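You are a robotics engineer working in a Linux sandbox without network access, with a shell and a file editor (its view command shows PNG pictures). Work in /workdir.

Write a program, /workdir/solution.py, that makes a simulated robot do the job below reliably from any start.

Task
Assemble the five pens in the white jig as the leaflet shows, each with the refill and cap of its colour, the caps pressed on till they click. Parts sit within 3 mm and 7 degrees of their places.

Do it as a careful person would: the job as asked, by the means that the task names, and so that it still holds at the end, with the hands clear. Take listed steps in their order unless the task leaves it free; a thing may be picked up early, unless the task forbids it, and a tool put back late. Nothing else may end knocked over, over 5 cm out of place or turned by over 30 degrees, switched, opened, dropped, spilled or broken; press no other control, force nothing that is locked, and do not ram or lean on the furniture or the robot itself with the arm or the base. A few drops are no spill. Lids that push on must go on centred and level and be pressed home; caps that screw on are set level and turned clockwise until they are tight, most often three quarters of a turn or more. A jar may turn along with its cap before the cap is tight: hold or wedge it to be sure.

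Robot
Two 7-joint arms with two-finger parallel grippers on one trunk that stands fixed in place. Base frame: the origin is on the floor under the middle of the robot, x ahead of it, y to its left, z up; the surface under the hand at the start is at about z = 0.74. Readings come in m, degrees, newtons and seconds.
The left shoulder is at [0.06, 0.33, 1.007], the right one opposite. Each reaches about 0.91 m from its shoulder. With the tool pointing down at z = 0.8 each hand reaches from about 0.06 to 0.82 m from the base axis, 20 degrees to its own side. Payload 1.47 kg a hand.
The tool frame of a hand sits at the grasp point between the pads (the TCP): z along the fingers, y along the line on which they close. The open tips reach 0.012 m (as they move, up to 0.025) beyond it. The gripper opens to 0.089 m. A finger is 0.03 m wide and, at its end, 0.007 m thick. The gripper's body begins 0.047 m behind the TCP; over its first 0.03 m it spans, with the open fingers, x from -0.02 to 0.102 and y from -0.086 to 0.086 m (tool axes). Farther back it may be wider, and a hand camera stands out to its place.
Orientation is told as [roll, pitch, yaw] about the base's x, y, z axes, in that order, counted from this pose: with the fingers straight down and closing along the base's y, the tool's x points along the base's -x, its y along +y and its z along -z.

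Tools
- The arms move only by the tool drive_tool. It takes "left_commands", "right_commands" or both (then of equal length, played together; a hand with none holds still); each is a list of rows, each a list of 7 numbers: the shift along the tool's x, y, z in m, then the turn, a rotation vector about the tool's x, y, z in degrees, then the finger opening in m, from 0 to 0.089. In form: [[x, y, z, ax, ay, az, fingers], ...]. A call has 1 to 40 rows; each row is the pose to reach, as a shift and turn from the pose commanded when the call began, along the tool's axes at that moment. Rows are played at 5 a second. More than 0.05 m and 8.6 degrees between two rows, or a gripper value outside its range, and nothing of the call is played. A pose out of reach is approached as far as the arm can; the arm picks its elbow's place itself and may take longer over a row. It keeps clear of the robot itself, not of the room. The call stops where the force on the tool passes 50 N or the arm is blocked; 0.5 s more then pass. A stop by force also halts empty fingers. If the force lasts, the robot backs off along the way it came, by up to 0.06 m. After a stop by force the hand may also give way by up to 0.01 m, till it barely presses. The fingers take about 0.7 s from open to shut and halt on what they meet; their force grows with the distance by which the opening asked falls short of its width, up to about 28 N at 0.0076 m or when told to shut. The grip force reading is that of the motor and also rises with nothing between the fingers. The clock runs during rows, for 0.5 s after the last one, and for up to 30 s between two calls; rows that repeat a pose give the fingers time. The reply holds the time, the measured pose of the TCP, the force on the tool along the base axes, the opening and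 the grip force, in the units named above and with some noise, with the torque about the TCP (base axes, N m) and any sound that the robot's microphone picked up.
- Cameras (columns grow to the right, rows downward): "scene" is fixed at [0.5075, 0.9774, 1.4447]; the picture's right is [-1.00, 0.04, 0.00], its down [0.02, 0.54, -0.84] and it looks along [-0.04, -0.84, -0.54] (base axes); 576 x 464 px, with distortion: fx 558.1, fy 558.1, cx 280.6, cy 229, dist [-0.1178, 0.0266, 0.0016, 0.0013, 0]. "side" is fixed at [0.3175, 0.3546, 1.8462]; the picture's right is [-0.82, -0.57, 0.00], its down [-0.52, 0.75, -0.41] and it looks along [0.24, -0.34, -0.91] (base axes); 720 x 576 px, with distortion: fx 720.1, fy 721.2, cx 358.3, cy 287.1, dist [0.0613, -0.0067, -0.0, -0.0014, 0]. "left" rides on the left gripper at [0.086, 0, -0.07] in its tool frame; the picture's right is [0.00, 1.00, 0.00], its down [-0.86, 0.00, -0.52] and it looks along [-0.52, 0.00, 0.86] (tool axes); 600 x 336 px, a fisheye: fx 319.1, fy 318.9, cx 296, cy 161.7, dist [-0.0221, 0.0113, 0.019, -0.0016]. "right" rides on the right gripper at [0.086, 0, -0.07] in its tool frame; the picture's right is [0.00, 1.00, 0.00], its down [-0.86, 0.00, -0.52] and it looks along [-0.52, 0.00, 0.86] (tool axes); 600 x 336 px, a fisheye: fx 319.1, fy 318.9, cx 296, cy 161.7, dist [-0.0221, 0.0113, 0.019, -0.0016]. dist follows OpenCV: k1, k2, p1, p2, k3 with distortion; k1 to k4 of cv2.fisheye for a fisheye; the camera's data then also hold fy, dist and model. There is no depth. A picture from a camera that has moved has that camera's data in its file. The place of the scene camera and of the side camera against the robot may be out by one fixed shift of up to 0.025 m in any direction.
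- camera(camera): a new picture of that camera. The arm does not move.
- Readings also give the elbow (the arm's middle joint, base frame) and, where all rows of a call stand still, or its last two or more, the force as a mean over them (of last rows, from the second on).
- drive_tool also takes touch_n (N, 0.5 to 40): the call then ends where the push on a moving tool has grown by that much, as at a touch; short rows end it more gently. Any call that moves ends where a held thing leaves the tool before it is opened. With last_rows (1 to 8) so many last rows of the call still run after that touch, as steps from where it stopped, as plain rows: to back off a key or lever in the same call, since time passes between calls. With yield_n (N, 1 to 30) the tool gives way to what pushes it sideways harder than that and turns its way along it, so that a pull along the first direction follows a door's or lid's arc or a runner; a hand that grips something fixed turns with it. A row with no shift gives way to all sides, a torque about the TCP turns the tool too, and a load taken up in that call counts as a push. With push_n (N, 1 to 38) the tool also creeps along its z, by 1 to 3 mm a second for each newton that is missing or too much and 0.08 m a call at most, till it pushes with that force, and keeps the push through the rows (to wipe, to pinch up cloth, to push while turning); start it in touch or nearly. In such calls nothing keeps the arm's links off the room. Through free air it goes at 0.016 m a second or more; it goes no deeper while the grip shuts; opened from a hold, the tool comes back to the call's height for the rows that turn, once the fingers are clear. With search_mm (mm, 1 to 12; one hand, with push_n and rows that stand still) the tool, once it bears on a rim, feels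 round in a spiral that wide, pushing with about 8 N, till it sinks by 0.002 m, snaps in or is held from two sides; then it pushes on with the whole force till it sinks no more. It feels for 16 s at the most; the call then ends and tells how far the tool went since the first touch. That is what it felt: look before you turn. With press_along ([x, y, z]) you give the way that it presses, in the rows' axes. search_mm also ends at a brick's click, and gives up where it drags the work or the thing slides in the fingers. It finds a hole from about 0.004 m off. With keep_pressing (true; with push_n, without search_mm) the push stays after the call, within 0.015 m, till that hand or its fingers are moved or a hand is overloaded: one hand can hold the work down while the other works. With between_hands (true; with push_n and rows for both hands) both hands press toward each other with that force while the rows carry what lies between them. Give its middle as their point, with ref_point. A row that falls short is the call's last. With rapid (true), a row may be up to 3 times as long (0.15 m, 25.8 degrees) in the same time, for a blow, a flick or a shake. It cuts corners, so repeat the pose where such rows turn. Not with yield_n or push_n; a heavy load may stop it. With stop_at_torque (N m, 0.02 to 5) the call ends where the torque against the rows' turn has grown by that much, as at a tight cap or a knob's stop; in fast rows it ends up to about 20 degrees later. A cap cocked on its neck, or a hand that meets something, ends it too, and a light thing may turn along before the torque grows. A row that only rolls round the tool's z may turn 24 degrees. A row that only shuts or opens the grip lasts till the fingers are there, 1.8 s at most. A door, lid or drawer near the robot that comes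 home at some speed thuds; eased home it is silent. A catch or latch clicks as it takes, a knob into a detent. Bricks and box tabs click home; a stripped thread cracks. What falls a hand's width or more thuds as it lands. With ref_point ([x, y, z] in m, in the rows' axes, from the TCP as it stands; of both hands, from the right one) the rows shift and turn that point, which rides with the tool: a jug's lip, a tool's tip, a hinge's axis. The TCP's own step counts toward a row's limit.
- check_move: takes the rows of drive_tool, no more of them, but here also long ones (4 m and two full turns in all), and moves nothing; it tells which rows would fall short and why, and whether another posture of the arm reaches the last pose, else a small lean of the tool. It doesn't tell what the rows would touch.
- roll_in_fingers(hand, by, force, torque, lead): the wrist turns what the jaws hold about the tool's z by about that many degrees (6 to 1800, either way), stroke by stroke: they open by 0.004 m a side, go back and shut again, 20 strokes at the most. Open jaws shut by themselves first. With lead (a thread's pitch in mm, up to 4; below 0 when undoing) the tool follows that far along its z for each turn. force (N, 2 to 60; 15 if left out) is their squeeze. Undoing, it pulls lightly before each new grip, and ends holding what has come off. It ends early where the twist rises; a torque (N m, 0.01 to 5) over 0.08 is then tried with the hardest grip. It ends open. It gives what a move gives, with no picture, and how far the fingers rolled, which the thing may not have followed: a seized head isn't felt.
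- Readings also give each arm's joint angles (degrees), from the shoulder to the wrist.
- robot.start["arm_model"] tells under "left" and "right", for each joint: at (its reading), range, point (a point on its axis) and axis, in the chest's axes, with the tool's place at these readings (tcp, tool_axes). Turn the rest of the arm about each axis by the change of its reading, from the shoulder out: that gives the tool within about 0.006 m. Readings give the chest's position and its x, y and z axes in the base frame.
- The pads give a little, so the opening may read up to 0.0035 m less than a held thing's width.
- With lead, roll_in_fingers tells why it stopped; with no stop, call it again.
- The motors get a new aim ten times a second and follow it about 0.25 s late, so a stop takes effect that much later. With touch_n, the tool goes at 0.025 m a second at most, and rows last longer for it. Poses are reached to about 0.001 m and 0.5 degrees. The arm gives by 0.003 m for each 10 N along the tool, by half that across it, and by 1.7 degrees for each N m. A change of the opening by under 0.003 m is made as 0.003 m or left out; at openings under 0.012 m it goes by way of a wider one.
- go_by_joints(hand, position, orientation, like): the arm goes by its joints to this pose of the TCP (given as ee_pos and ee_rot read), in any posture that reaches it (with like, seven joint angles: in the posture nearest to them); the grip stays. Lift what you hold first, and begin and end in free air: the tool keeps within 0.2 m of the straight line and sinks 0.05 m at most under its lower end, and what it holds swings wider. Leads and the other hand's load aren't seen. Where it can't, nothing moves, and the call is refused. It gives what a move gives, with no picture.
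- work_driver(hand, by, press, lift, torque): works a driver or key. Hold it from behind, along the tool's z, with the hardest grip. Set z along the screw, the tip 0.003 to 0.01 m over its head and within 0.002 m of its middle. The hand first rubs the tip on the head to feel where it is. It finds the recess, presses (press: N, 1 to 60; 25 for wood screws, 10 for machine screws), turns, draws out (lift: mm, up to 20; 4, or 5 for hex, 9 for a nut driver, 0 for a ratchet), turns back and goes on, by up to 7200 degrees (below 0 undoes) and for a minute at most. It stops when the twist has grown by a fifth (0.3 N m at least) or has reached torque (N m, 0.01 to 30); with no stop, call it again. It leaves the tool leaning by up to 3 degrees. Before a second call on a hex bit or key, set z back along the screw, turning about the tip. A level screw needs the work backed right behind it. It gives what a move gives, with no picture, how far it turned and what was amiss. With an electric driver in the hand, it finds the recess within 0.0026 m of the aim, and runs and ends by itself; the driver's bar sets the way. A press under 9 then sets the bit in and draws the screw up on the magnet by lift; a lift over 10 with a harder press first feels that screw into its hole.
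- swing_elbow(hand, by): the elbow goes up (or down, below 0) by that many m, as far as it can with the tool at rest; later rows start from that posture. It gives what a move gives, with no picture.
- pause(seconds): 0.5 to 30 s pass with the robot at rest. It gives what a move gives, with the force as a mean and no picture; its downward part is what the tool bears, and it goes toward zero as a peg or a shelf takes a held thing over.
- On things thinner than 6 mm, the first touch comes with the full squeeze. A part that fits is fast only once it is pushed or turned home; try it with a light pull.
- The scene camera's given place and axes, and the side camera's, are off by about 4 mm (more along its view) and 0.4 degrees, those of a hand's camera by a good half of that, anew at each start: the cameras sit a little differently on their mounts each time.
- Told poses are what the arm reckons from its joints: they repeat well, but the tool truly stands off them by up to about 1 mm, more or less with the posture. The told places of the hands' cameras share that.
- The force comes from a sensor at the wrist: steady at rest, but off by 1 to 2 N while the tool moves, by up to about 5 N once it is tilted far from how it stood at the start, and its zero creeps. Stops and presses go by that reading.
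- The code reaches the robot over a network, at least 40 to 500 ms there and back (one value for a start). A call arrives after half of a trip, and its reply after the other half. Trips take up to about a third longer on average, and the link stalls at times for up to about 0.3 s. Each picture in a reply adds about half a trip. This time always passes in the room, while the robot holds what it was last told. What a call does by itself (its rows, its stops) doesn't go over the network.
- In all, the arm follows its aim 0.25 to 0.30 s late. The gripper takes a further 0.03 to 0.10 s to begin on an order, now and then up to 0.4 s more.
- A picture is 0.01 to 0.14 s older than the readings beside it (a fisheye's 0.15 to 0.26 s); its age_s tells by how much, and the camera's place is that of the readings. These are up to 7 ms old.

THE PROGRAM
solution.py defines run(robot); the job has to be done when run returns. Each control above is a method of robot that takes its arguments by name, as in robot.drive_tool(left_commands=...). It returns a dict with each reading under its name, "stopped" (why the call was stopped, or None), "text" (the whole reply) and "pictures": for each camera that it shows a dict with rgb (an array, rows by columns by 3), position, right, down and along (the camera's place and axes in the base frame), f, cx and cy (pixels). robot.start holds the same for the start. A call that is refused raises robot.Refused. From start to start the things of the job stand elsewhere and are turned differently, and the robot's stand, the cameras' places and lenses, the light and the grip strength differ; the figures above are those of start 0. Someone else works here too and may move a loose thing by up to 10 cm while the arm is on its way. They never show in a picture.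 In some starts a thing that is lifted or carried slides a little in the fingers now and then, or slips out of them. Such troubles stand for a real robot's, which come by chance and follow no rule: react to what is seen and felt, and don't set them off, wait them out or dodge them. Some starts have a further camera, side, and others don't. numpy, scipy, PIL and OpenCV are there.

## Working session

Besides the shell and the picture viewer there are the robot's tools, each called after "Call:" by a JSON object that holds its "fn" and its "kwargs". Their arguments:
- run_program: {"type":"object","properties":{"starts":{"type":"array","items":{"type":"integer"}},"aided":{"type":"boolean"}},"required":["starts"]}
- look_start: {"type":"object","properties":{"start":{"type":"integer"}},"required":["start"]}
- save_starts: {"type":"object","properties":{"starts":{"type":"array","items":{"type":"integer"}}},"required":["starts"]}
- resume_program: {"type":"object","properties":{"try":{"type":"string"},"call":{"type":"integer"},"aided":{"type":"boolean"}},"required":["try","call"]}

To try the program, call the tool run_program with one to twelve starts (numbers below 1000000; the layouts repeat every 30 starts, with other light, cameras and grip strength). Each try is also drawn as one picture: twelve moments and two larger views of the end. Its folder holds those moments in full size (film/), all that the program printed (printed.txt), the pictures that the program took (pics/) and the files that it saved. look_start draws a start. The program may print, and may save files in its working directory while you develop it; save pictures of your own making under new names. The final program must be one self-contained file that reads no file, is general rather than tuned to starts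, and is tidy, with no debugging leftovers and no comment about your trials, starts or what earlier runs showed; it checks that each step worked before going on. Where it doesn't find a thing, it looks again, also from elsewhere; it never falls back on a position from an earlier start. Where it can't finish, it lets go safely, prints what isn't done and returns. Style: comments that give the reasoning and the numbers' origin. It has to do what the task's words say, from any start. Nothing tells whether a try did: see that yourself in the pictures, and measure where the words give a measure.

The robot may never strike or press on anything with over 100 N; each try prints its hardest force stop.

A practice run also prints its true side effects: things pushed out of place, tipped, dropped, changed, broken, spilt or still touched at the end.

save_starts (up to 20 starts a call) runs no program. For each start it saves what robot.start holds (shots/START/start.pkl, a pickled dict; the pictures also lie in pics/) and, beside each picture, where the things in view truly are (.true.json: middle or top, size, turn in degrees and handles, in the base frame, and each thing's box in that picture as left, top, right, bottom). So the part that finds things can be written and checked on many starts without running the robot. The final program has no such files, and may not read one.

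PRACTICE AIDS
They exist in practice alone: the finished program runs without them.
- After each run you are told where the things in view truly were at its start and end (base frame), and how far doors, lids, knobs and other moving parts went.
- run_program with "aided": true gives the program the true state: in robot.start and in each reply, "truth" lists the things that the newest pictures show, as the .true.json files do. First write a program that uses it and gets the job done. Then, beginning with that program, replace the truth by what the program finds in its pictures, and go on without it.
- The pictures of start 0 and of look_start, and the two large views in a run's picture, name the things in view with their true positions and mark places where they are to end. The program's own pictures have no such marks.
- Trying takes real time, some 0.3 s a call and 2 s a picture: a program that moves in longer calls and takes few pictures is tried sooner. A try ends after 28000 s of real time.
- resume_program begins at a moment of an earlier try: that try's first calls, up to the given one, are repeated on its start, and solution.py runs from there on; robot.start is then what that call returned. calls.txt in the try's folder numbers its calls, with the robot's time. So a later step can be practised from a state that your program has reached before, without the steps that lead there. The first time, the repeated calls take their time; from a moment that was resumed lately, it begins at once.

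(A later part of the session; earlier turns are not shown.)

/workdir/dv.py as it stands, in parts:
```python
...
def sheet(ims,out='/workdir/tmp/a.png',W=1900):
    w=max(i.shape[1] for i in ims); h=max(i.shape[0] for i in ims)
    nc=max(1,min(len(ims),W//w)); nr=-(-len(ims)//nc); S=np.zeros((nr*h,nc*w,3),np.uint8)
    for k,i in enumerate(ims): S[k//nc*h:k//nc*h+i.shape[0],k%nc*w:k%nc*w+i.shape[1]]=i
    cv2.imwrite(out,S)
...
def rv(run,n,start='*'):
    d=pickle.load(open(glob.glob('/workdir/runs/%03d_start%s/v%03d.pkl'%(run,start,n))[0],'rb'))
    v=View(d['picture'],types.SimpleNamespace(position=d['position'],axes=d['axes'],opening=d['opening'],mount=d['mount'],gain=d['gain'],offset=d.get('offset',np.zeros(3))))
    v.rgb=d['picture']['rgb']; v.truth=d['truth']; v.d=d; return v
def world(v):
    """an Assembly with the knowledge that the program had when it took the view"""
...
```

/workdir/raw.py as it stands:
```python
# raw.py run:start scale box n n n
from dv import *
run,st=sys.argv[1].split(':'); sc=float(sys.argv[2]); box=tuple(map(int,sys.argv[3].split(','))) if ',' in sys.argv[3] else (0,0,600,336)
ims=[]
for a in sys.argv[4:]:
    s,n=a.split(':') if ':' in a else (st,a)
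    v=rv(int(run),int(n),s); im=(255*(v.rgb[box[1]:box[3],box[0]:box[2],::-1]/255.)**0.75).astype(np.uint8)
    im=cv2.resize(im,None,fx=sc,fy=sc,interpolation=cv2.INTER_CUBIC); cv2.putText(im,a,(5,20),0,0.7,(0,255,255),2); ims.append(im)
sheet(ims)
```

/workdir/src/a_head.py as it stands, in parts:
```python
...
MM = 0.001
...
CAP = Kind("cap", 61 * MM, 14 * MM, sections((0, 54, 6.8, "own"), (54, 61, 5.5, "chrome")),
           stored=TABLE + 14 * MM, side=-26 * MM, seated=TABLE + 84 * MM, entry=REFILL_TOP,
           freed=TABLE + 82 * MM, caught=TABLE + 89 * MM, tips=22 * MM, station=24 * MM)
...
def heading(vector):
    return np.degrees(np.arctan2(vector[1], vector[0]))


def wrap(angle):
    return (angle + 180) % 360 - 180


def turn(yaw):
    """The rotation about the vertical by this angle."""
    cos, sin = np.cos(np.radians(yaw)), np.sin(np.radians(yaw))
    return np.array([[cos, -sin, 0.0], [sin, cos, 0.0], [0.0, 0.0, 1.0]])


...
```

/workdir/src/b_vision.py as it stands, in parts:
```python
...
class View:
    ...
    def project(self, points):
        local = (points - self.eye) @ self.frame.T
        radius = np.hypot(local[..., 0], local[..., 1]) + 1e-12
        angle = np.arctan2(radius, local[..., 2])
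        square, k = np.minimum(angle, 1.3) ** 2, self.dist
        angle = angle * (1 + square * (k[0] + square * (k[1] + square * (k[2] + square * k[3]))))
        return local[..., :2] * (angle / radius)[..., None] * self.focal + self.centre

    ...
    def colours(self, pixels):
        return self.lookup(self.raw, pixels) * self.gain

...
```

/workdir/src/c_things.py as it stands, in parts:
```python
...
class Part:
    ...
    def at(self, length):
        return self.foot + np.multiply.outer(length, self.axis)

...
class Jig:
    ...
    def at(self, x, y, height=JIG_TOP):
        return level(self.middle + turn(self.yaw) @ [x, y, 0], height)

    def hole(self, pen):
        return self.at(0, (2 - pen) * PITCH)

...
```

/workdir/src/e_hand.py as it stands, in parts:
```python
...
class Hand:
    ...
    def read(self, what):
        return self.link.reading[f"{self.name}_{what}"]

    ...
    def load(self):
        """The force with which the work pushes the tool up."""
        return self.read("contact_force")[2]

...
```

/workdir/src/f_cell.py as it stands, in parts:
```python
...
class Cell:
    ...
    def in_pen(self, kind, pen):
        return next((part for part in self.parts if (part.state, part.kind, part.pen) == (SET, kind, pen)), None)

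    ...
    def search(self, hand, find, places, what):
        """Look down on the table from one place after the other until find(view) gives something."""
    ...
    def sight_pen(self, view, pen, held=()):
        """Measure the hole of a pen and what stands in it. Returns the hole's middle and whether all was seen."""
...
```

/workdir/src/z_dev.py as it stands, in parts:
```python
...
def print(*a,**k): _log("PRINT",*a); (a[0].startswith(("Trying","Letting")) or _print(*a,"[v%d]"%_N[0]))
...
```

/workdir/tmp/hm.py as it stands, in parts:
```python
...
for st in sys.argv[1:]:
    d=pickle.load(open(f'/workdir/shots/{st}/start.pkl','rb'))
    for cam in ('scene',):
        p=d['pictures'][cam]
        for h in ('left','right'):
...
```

View /workdir/start0/pics/000_side.png

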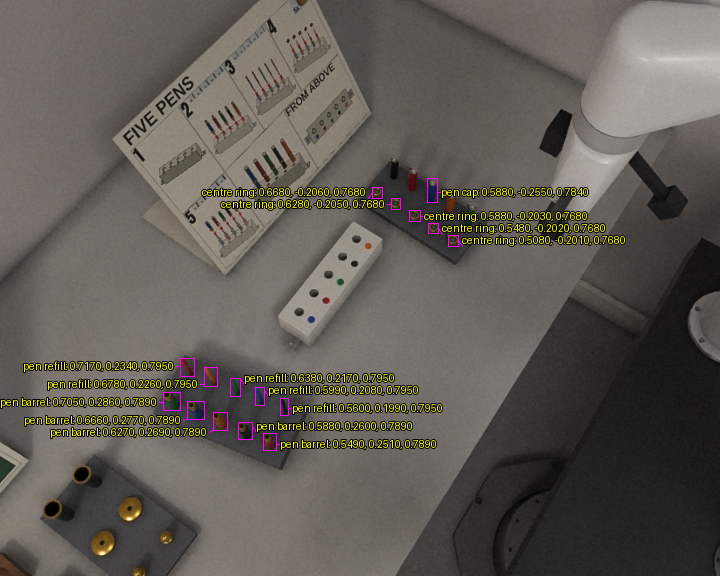

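```bash
cd /workdir && cat > tmp/lf.py <<'E'
import sys; sys.path.insert(0,'/workdir')
from dv import *
import json
def topmap(p,cx,cy,half=0.45,st=0.002):
    t=np.arange(-half,half,st); X,Y=np.meshgrid(cx-t,cy-t,indexing='ij'); P=np.stack([X,Y,np.full_like(X,0.74)],-1).reshape(-1,3)
    R=np.array([p['right'],p['down'],p['along']]); loc=(P-p['position'])@R.T
    K=np.array([[p['f'],0,p['cx']],[0,p.get('fy',p['f']),p['cy']],[0,0,1]])
    uv=cv2.projectPoints(loc,np.zeros(3),np.zeros(3),K,np.array(p.get('dist',[0]*5),float))[0].reshape(*X.shape,2).astype(np.float32)
    im=cv2.remap(p['rgb'][...,::-1].copy(),uv,None,cv2.INTER_LINEAR); return (255*(im/255.)**0.7).astype(np.uint8)
ims=[]
for run,st in [(19,s) for s in range(6)]+[(20,s) for s in range(6,14)]:
    j=rv(run,20,st).d['jig']
    d=pickle.load(open(f'/workdir/shots/{st}/start.pkl','rb'))
    cam='side' if 'side' in d['pictures'] else 'scene'
    im=topmap(d['pictures'][cam],j[0],j[1])
    for dx in (0,0.13,0.2): cv2.line(im,(0,int((0.45-dx)/0.002)),(450,int((0.45-dx)/0.002)),(0,255,0),1)
    for dy in (-0.2,0.2): cv2.line(im,(int((0.45-dy)/0.002),0),(int((0.45-dy)/0.002),450),(0,255,0),1)
    cv2.putText(im,'%d %s %.3f'%(st,cam,j[0]),(5,20),0,0.6,(0,255,255),2); ims.append(im)
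sheet(ims[:12])
E
python3 tmp/lf.py
```

```text
(no output)
```

View /workdir/tmp/a.png

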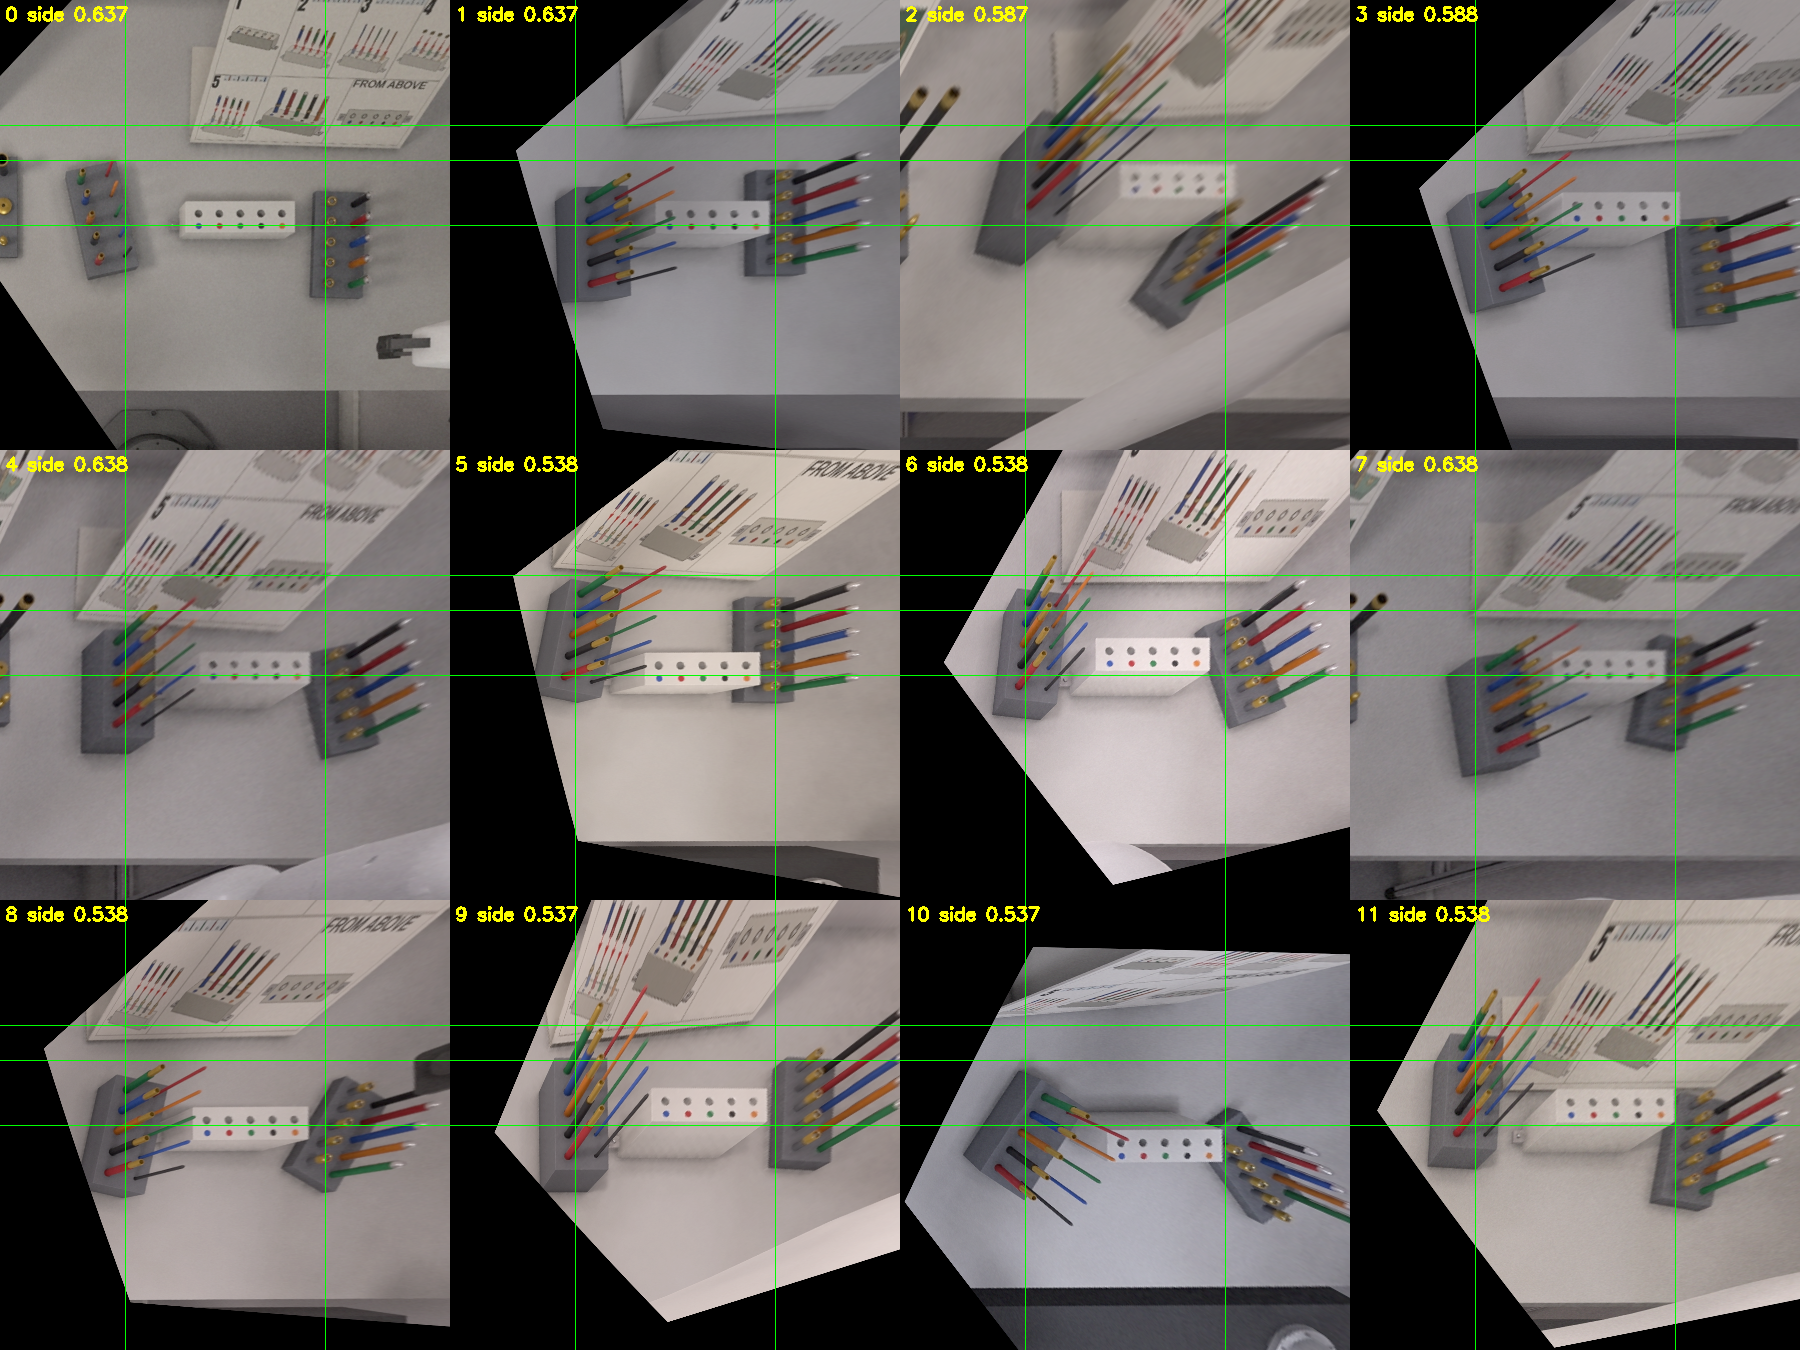

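```bash
cd /workdir && python3 - <<'E'
import pickle,numpy as np,cv2
d=pickle.load(open('shots/0/start.pkl','rb')); p=d['pictures']['side']
R=np.array([p['right'],p['down'],p['along']]); K=np.array([[p['f'],0,p['cx']],[0,p['fy'],p['cy']],[0,0,1]])
def ray(u): 
    x=cv2.undistortPoints(np.array([[u]],float),K,np.array(p['dist'],float))[0,0]; return np.array([*x,1])@R
o=np.array(p['position'])
def tb(u): r=ray(u); return o+r*(0.742-o[2])/r[2]
a,b=tb((222,272)),tb((371,116)); print(a,b,np.linalg.norm(a-b))
e=(b-a)/np.linalg.norm(b-a); r=ray((113,138)); t=((a-o)@e)/(r@e); c=o+t*r; print(c,np.linalg.norm(c-a),np.degrees(np.arctan2(c[2]-a[2],np.linalg.norm((c-a)[:2]))))
E
python3 raw.py 20:7 1.55 - 33 8:29 9:41 10:37 10:115 11:208
```

```text
[0.8102635  0.05086345 0.742     ] [ 0.78637984 -0.36171609  0.742     ] 0.4132702521913314
[0.96139296 0.04211477 0.98833408] 0.2891316859275761 58.42755579926954
```

View /workdir/tmp/a.png

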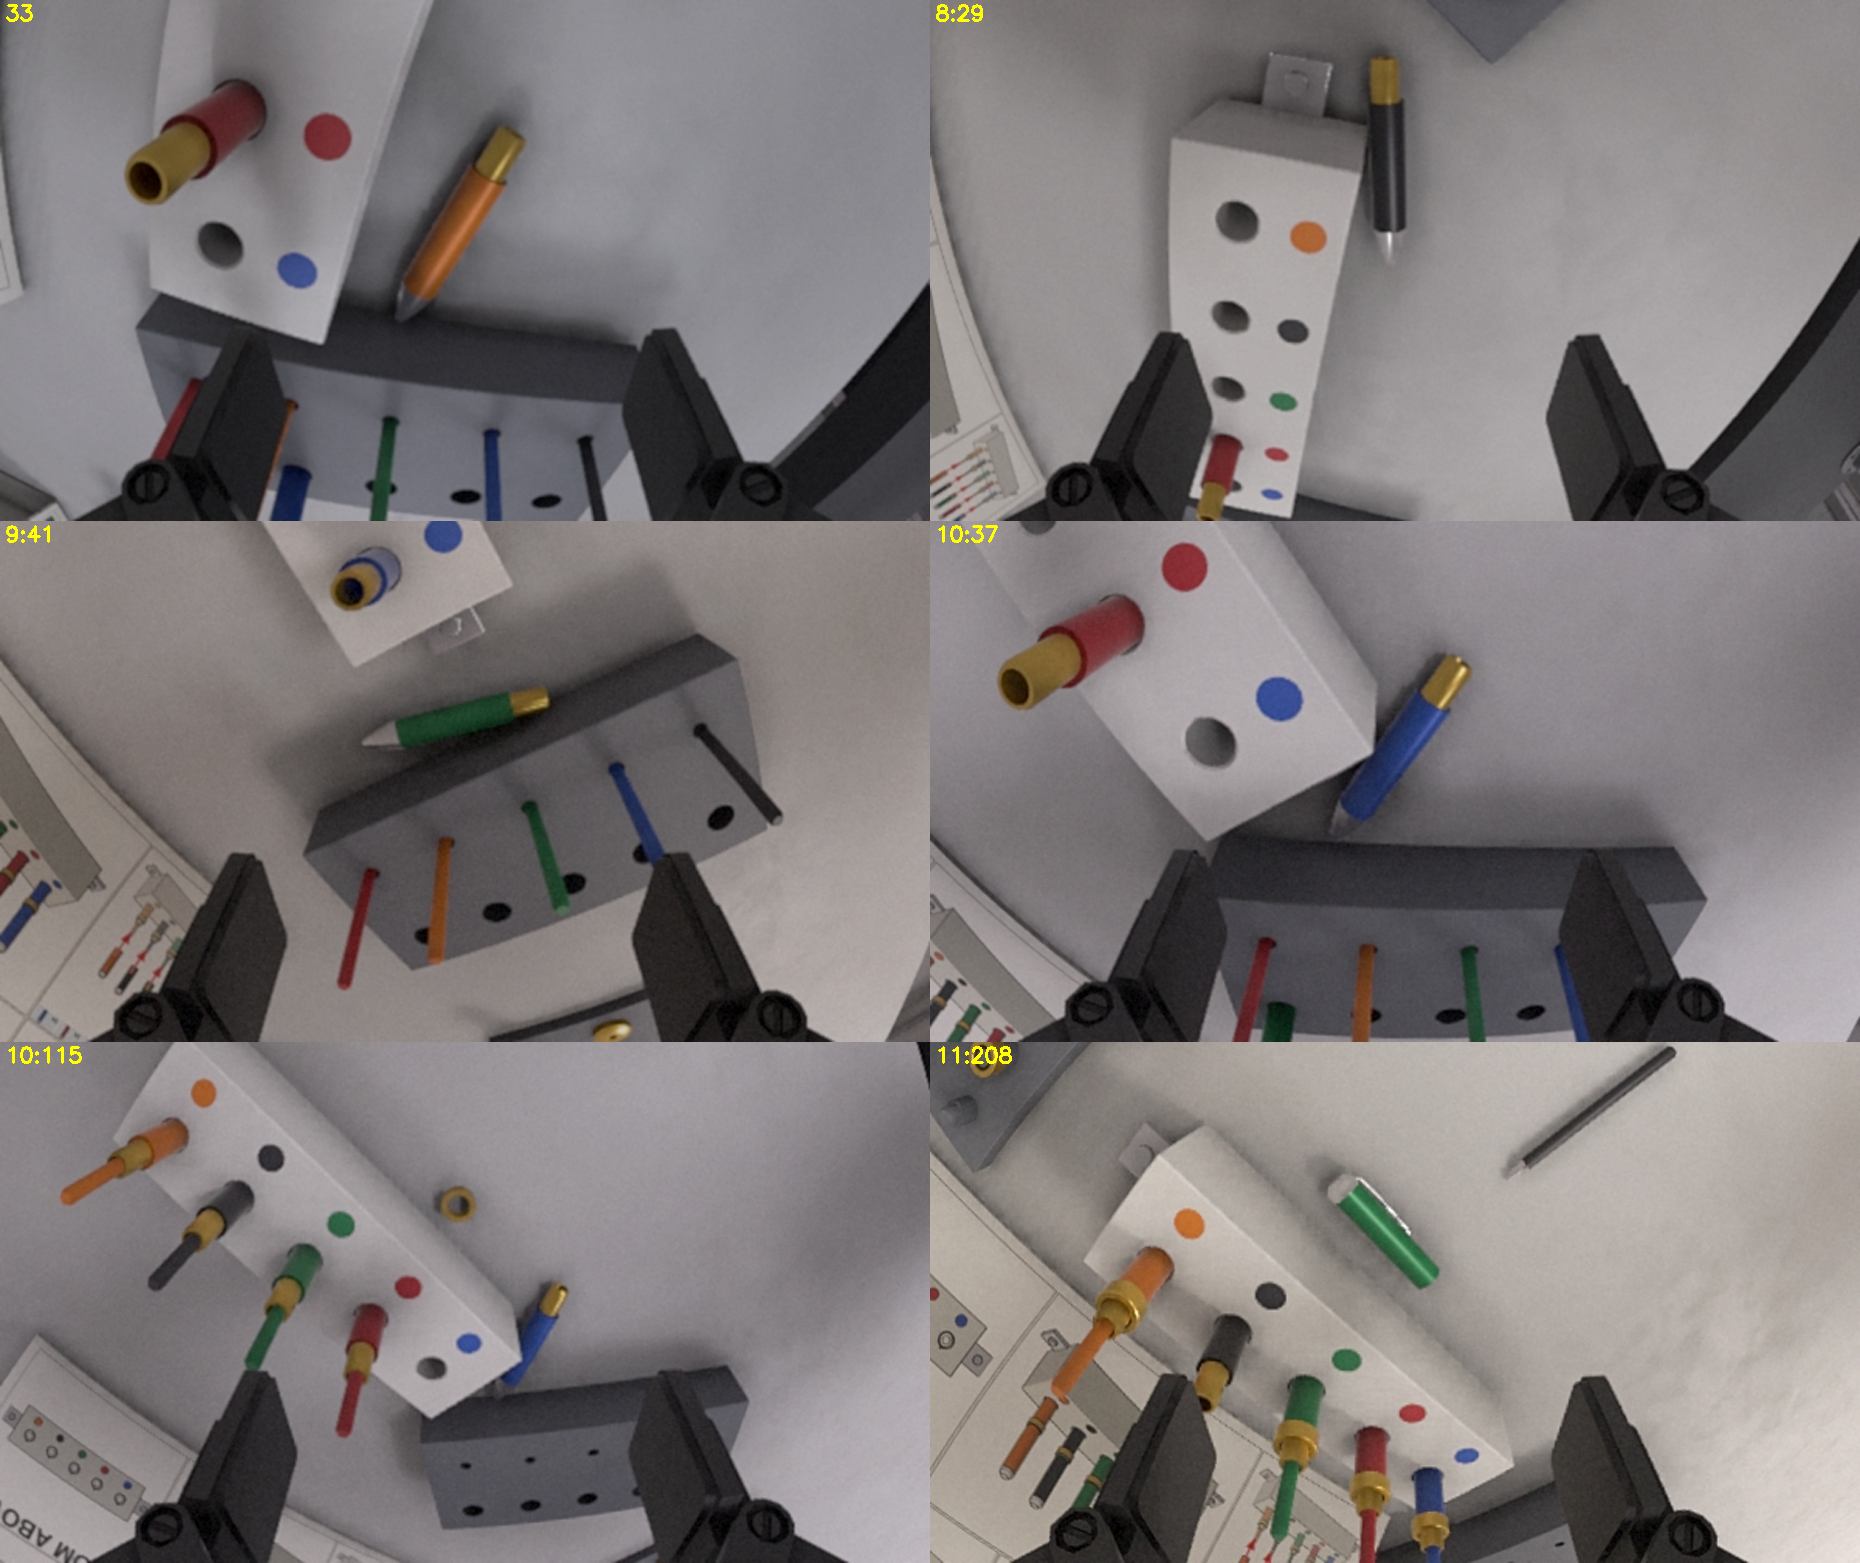

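```bash
cd /workdir && cat > tmp/dr.py <<'E'
import glob,re,sys,numpy as np,pickle
for d in sorted(glob.glob('runs/%03d_start*'%int(sys.argv[1]))):
    L=open(d+'/log.txt').read().split('\n'); j=pickle.load(open(d+'/v020.pkl','rb'))['jig']; out=[]
    for i,l in enumerate(L):
        if 'slipped out' in l and 'TROUBLE' in l:
            forced=any('FORCED' in x for x in L[i-3:i]); name=l.split()[3]
            for x in L[i:]:
                if ' seek ' in x:
                    m=re.search(r'\[(\w+) mid \[(.*?)\] ax \[(.*?)\]',x); p=np.array(m[2].split(),float); a=np.array(m[3].split(),float)
                    out.append('%s%s %s(%d,%d,%d)%s'%('' if forced else '*',name,m[1][:2],*((p-[j[0],j[1],0.74])*1000),'^' if abs(a[2])>.9 else '/' if abs(a[2])>.15 else '')); break
    print(d[9:],' | '.join(out))
E
python3 tmp/dr.py 20; python3 tmp/dr.py 19; grep -h "^.*EXP" runs/018*/printed.txt | head -0; grep -E "seek|TROUBLE|look" runs/020_start13/log.txt | sed -E 's/ +/ /g' | cut -c1-150 | grep -B9 -m1 "0.6645"
```

```text
start10 barrel lo(-26,129,7) | ring lo(-53,38,4)^ | cap lo(-13,-202,44)^
start11 barrel lo(97,38,42)/ | *barrel lo(-84,-132,7) | *barrel lo(8,211,45) | refill lo(-80,-106,3) | ring lo(-75,9,4)^ | cap lo(-58,-17,7)
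start12 barrel lo(-85,93,7) | refill st(111,169,53)^ | ring lo(-66,-160,18)^ | cap lo(-125,-154,44)^
start13 barrel lo(-90,-145,7) | refill lo(27,15,2) | *refill lo(159,36,2)
start6 barrel lo(-66,103,7) | refill lo(-87,-105,3) | ring lo(-77,93,4)^ | cap lo(-114,-46,7) | *cap st(19,-259,44)^ | *cap lo(-288,61,7) | *cap lo(-145,139,7)
start7 barrel lo(-67,78,7) | refill lo(-148,63,2) | *cap lo(71,-140,7) | cap lo(7,-212,21)
start8 barrel lo(-46,-92,7) | refill st(12,173,54)^ | ring lo(-65,-114,4)^ | cap lo(-227,-4,7)
start9 barrel lo(13,155,7) | refill lo(-64,-154,4) | *refill lo(19,-332,14)/ | ring lo(-63,46,4)^
start0 
start1 
start2 
start3 
start4 
start5 
 703.9 look 114 left [0.6571 0.1563 0.8531] [0.3, 0.2, 63.7]
 718.5 look 115 left [0.6572 0.0311 0.9798] [-0.1, -0.2, 53.5]
 722.2 look 116 left [0.6572 0.0314 0.9797] [0.0, -0.3, 143.2]
 726.0 look 117 left [0.6569 0.0311 0.9807] [0.0, -0.2, -126.5]
 729.7 look 118 left [0.657 0.0316 0.9795] [0.0, -0.3, -36.5]
 739.0 look 119 left [0.6957 0.1792 0.828 ] [0.1, 0.0, -23.3]
 745.3 look 120 left [0.6957 0.1784 0.9777] [-0.4, 0.0, -113.3]
 749.2 look 121 left [0.6958 0.1791 0.9377] [0.1, 0.3, 156.3]
 752.9 look 122 left [0.6959 0.1796 0.9777] [-0.1, 0.3, 67.0]
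 752.9 seek the refill of pen 4 -> True the refill of pen 4[loose mid [0.6645 0.0465 0.7427] ax [-0. 1. 0.]] (51.0s)
```

```bash
cd /workdir && grep -h FINAL runs/020_start{6,7,8,9,12}/log.txt | tr '\n' ';'; echo; n=$(grep -h "FINAL 3" runs/020_start12/log.txt | awk '{print $4}'); m=$(grep -h "FINAL 0" runs/020_start6/log.txt | awk '{print $4}'); python3 raw.py 20:12 2.3 200,40,400,300 $n $((n+1)) $((n+2)) $((n+3)) 6:$m 6:$((m+1)) 6:$((m+2)) 6:$((m+3))
```

```text
1864.0 FINAL 2 243;1877.3 FINAL 4 247;1897.3 FINAL 0 251;1910.2 FINAL 1 255;1930.1 FINAL 3 259;2265.7 FINAL 2 319;2278.6 FINAL 0 323;2291.4 FINAL 1 327;2025.9 FINAL 2 260;2040.8 FINAL 4 264;2055.6 FINAL 1 268;1662.9 FINAL 4 227;1687.1 FINAL 1 231;1702.2 FINAL 3 235;2285.4 FINAL 2 274;2302.4 FINAL 0 278;2319.3 FINAL 1 282;2336.1 FINAL 3 286;
```

View /workdir/tmp/a.png

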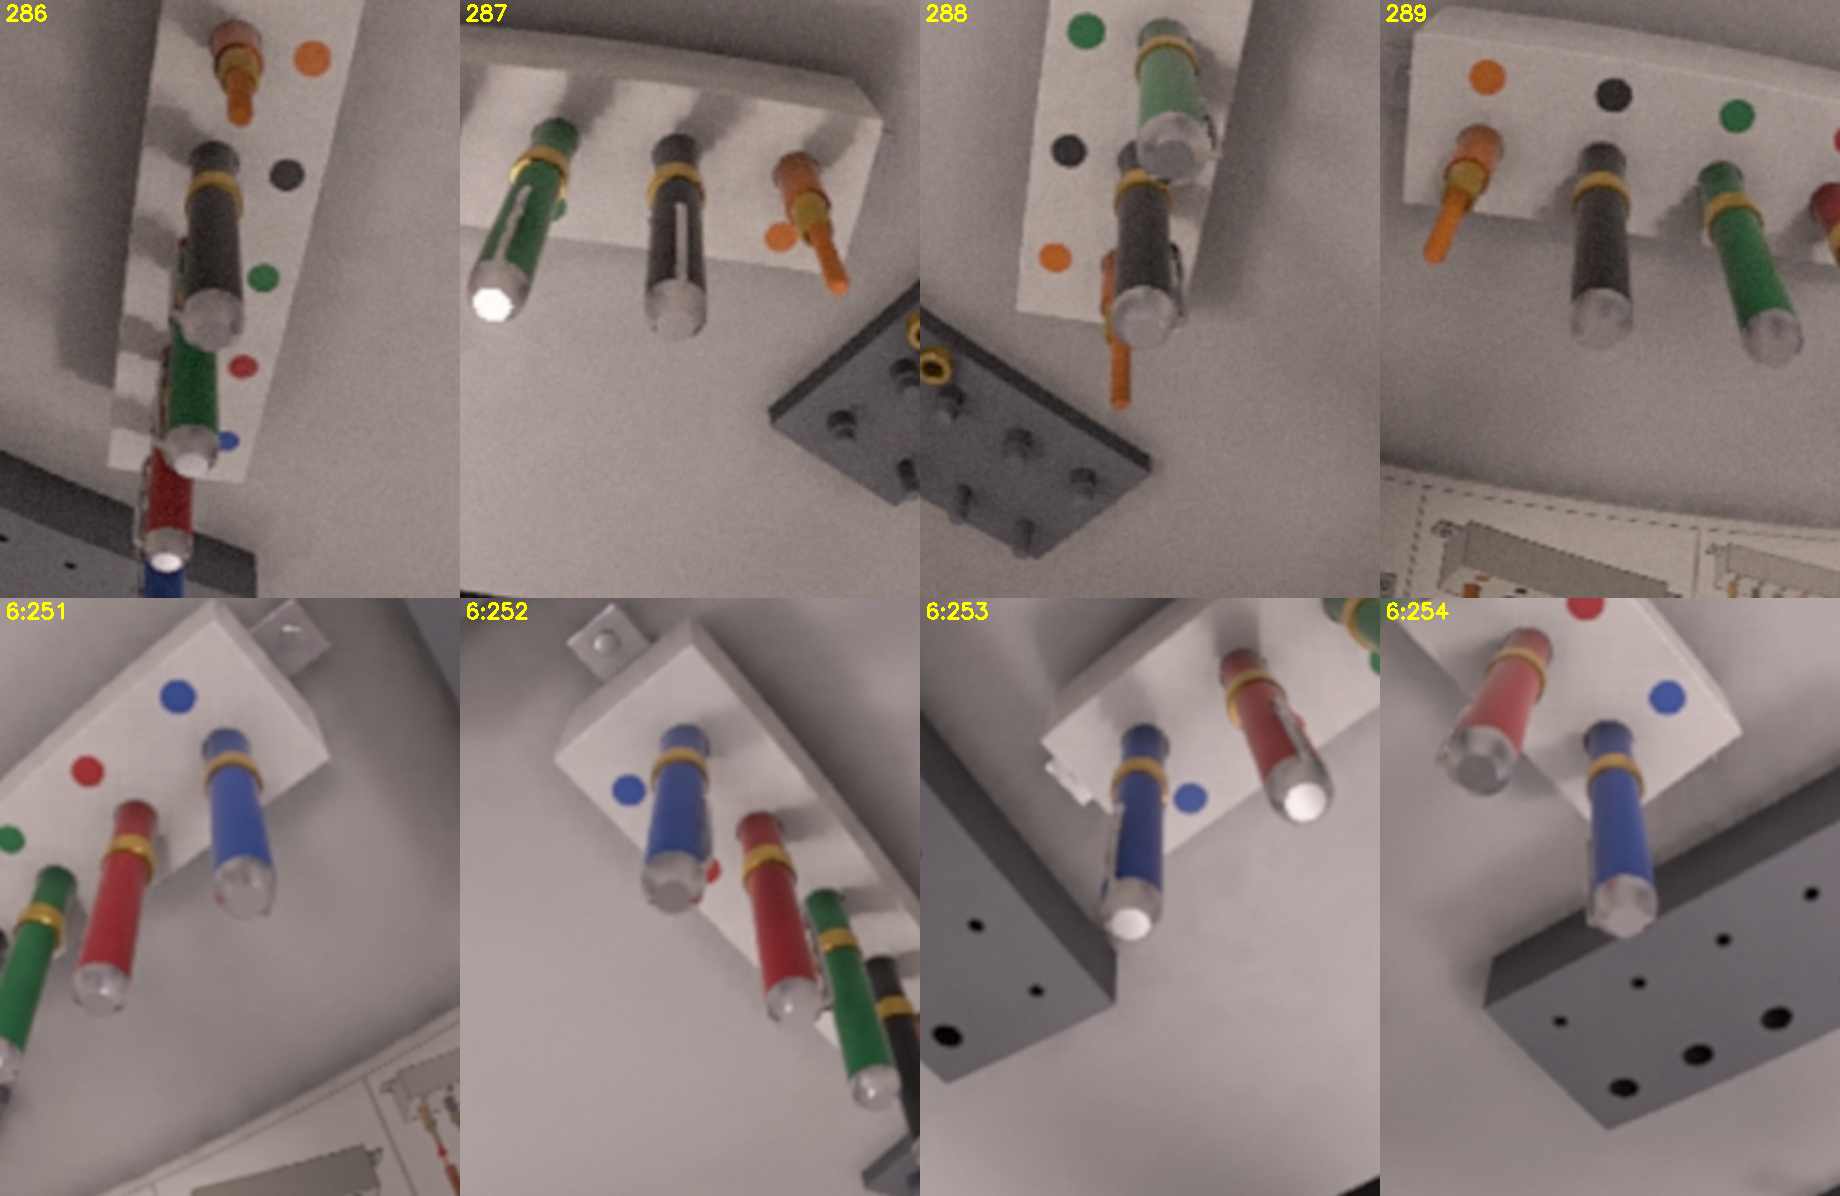

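```bash
cd /workdir && cat > tmp/cl.py <<'E'
import sys; sys.path.insert(0,'/workdir')
from dv import *
import re
def clip(cap,view,R=9*MM,k=15):
    angles=heading(view.eye-cap.foot)+np.arange(-45,46.)
    points=cap.at(np.linspace(26*MM,46*MM,20))[:,None]+R*np.array([turn(a)[:,0] for a in angles])
    profile=view.colours(view.project(points)).mean(axis=0)@cap.tint
    ridge=np.minimum(profile[:-2*k],profile[2*k:])-profile[k:-k]
    w=np.maximum(ridge-ridge.max()/2,1e-9)
    return wrap(w@angles[k:-k]/w.sum()),ridge.max()
for st in range(6,14):
    for l in open(f'runs/020_start{st}/log.txt'):
        if 'FINAL' in l:
            pen,n=map(int,l.split()[2:4]); out=[]
            for i in range(4):
                v=rv(20,n+i,st); c=world(v); cap=c.in_pen(CAP,pen); hole=c.jig.hole(pen)
                ok=c.sight_pen(v,pen)[1]; a,s=clip(cap,v)
                out.append('cam%4d: %4.0f s%3.0f (%4.1f,%4.1f)%s'%(heading(v.eye-cap.foot),a,s,*((cap.middle-hole)[:2]*1000),'' if ok else '!'))
            t=[t for t in v.truth if t['name']=='pen cap']
            print(st,pen,' | '.join(out),(t[0]['yaw']+90,np.round((np.array(t[0]['centre'])-hole)[:2]*1000,1)) if pen==0 and t else '')
E
python3 tmp/cl.py
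```

```text
6 2 cam-155: -156 s -2 ( 0.0,-0.3) | cam 113:  114 s -2 (-0.2,-0.2) | cam  23:   24 s -2 ( 0.3,-0.3) | cam -66:  -67 s -1 ( 0.3,-0.3) 
6 4 cam -73:  -74 s -2 (-0.6, 0.4) | cam  17:   -7 s 10 (-0.6, 0.3) | cam 106:  107 s -4 (-0.6, 0.6) | cam-163: -164 s -3 (-1.0, 0.2) 
6 0 cam 142:  143 s -2 ( 0.3, 3.8) | cam  50:   51 s -2 ( 0.6, 3.6) | cam -39:  -39 s -2 ( 0.8, 3.5) | cam-127: -128 s -3 ( 0.1, 3.5) (-6.0, array([1.4, 3.5]))
6 1 cam-131: -132 s -4 ( 0.3, 0.1) | cam -41:  -38 s 23 ( 0.8,-0.2) | cam  47:   48 s -1 ( 0.3,-0.1) | cam 138:  138 s -3 ( 0.7, 0.2) 
6 3 cam-159: -159 s -2 (-0.8,-0.0) | cam 110:  110 s -3 ( 0.5, 1.0) | cam  21:    1 s 43 ( 0.3, 0.0) | cam -70:  -71 s -2 ( 0.3,-0.0) 
7 2 cam-170: -170 s -2 ( 0.0,-0.0) | cam  99:   99 s -2 ( 0.6, 0.2) | cam  10:   -1 s 10 ( 0.8, 0.0) | cam -80:  -80 s -1 ( 0.9,-0.5) 
7 0 cam -74:  -75 s -0 ( 1.2, 3.2) | cam  14:  -10 s 14 ( 0.8, 3.8) | cam 107:  108 s -3 ( 0.8, 3.8) | cam-162: -162 s -3 ( 0.3, 3.2) (-8.0, array([2.3, 4.2]))
7 1 cam-165: -166 s -3 ( 0.3, 0.3) | cam 103:  103 s -3 ( 0.5, 0.5) | cam  12:   36 s 17 ( 1.0, 0.6) | cam -76:  -76 s -1 ( 0.6,-0.1) 
8 2 cam-162: -163 s -2 ( 0.0,-0.3) | cam 106:  106 s -2 ( 0.4,-0.3) | cam  17:   17 s 13 ( 0.5,-0.5) | cam -73:  -73 s -1 ( 0.5,-0.6) 
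8 4 cam -81:  -81 s -1 ( 0.0,-0.5) | cam   9:  -19 s  4 ( 0.4,-0.9) | cam 100:  100 s -4 ( 0.2, 0.0) | cam-170: -171 s -5 (-0.5,-0.2) 
8 1 cam-158: -159 s -4 ( 0.2,-1.8) | cam 109:  110 s -3 ( 0.7,-1.7) | cam  20:   20 s -2 ( 0.9,-1.9) | cam -69:  -45 s  9 ( 0.8,-2.4) 
9 4 cam-157: -158 s -3 (-1.4,-0.2) | cam 112:  112 s -4 (-1.3, 0.5) | cam  22:    2 s 13 (-1.2, 0.1) | cam -68:  -69 s -1 (-0.9, 0.1) 
9 1 cam 141:  141 s -2 ( 0.9,-0.1) | cam  52:   52 s -3 ( 1.7, 0.2) | cam -38:  -38 s -3 ( 2.0,-0.0) | cam-128: -128 s -2 ( 1.3,-0.7) 
9 3 cam-135: -136 s -3 (-3.3,-1.2) | cam -45:  -46 s -2 (-2.4,-0.5) | cam  45:   46 s -5 (-2.5,-0.1) | cam 134:  135 s -2 (-3.1, 0.0) 
10 2 cam-155: -155 s -3 (-2.3,-1.2) | cam 114:  114 s -2 (-1.8,-0.8) | cam  25:    0 s  4 (-1.7,-1.5) | cam -66:  -66 s -1 (-1.7,-1.3) 
10 4 cam -72:  -86 s  0 (-0.1, 0.3) | cam  19:   -7 s 12 (-0.0, 0.0) | cam 107:  108 s -3 (-0.4, 1.0) | cam-162: -163 s -5 (-0.6, 0.5) 
10 3 cam-158: -158 s -2 ( 0.2,-0.1) | cam 112:  112 s -2 ( 0.9, 0.8) | cam  21:   48 s 26 ( 0.9,-0.2) | cam -68:  -68 s -4 ( 1.0,-0.7) 
11 4 cam 134:  135 s -3 ( 0.7, 0.5) | cam  45:   45 s -3 ( 0.1,-0.2) | cam -44:  -45 s -2 ( 0.0, 0.1)! | cam-135: -135 s -4 ( 0.7,-0.4) 
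11 0 cam-120: -120 s -4 ( 1.0, 0.4) | cam -29:  -30 s -2 ( 0.2, 0.3) | cam  59:   59 s -2 ( 0.1,-0.2) | cam 150:  150 s -2 ( 0.8,-0.3) (5.0, array([ 1.9, -0.7]))
11 1 cam 145:  146 s -3 ( 0.3, 0.4) | cam  55:   56 s -1 ( 0.4, 0.4) | cam -34:  -35 s -2 ( 1.1, 0.7) | cam-124: -124 s -4 ( 0.5,-0.2) 
12 2 cam-166: -166 s -2 (-0.6,-0.7) | cam 104:  104 s -3 (-0.6,-0.1) | cam  13:   -2 s  8 (-0.1,-0.5) | cam -77:  -77 s -1 ( 0.2,-1.1) 
12 0 cam -70:  -70 s -3 (-0.7,-0.7) | cam  21:   -1 s  7 (-1.1,-0.6) | cam 111:  112 s -3 (-1.4,-0.8) | cam-158: -159 s -2 (-1.4,-1.2) (-1.0, array([ 0.8, -0.2]))
12 1 cam-162: -162 s -5 ( 0.3, 0.1) | cam 107:  108 s -5 ( 0.7, 0.9) | cam  17:   -1 s 17 ( 0.9, 0.2) | cam -73:  -73 s -1 ( 1.3,-0.1) 
12 3 cam -81:  -81 s -3 ( 0.8,-0.7) | cam   8:    0 s 68 (-0.1, 0.2) | cam 100:  100 s -3 (-0.1, 0.9) | cam-170: -170 s -3 (-0.6,-0.1) 
```

```bash
cd /workdir && cat > tmp/cl2.py <<'E'
import sys; sys.path.insert(0,'/workdir')
from dv import *
ims=[]; no=[]
def prof(cap,view,R=9*MM,f=None,lo=26,hi=46):
    angles=heading(view.eye-cap.foot)+np.arange(-45,46.)
    points=cap.at(np.linspace(lo*MM,hi*MM,20))[:,None]+R*np.array([turn(a)[:,0] for a in angles])
    return angles,view.colours(view.project(points))
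def rid(angles,profile,k=15):
    ridge=profile[k:-k]-np.maximum(profile[:-2*k],profile[2*k:])
    w=np.maximum(ridge-ridge.max()/2,1e-9)
    return wrap(w@angles[k:-k]/w.sum()),ridge.max()
for st in range(6,14):
    for l in open(f'runs/020_start{st}/log.txt'):
        if 'FINAL' in l:
            pen,n=map(int,l.split()[2:4])
            for i in range(4):
                v=rv(20,n+i,st); c=world(v); cap=c.in_pen(CAP,pen); c.sight_pen(v,pen)
                a,col=prof(cap,v); r=[rid(a,-col.mean(0)@cap.tint),rid(a,col.min(2).mean(0)),rid(a,col.min(2).mean(0),20),rid(a,col.min(2).mean(0)-0.5*np.ptp(col,axis=2).mean(0),18)]
                if r[0][1]>0:
                    print(st,pen,'cam %d'%wrap(a[45]),' '.join('%5.1f s%3.0f |'%x for x in r))
                    _,big=prof(cap,v,lo=5,hi=62); im=cv2.resize(np.clip(big[::-1,:,::-1]*1.5,0,255).astype(np.uint8),(270,240),interpolation=cv2.INTER_CUBIC); cv2.putText(im,f'{st}:{pen}',(5,20),0,0.6,(0,255,255),2); ims.append(im)
                else: no.append([x[1] for x in r])
print(np.sort(no,axis=0)[-4:].round(1))
sheet(ims)
E
python3 tmp/cl2.py
```

```text
6 4 cam 17  -7.3 s 10 |  -6.2 s 11 |  17.3 s -5 |  -4.9 s  7 |
6 1 cam -41 -38.1 s 23 | -37.7 s 54 | -38.0 s 54 | -37.8 s 71 |
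6 3 cam 21   1.0 s 43 |   1.0 s 44 |   3.6 s 32 |   2.6 s 41 |
7 2 cam 10  -1.5 s 10 |  -0.9 s 47 |   0.2 s 46 |  -0.5 s 54 |
7 0 cam 14  -9.6 s 14 |  -9.4 s 35 |  -6.9 s 27 |  -8.1 s 40 |
7 1 cam 12  35.6 s 17 |  35.6 s 26 |  34.1 s 17 |  34.6 s 32 |
8 2 cam 17  17.3 s 13 |  17.6 s 59 |  16.9 s 58 |  17.4 s 68 |
8 4 cam 9 -18.6 s  4 |   9.1 s -2 |   9.1 s-12 |   9.1 s-10 |
8 1 cam -69 -45.2 s  9 | -44.8 s 19 | -46.4 s 10 | -45.9 s 19 |
9 4 cam 22   1.5 s 13 |   2.5 s 25 |   4.9 s 14 |   3.7 s 26 |
10 2 cam 25   0.2 s  4 |   1.9 s 30 |   4.6 s 11 |   3.4 s 24 |
10 4 cam -72 -86.1 s  0 | -72.6 s -2 | -72.6 s -4 | -72.6 s -5 |
10 4 cam 19  -6.7 s 12 |  -5.4 s 19 |  19.3 s -1 |  -4.1 s 16 |
10 3 cam 21  47.5 s 26 |  47.5 s 27 |  45.2 s 19 |  46.2 s 23 |
12 2 cam 13  -1.6 s  8 |  -1.4 s 39 |   0.7 s 37 |  -0.3 s 45 |
12 0 cam 21  -0.9 s  7 |   0.0 s 32 |   2.4 s 23 |   1.3 s 32 |
12 1 cam 17  -1.0 s 17 |  -1.3 s 40 |   1.1 s 31 |   0.1 s 45 |
12 3 cam 8   0.0 s 68 |   0.0 s 68 |   0.9 s 66 |   0.4 s 68 |
[[-0.8 -0.7 -1.8 -2.7]
 [-0.8 -0.6 -1.7 -2.5]
 [-0.7 -0.3 -1.5 -2.4]
 [-0.2 -0.1 -1.  -2. ]]
```

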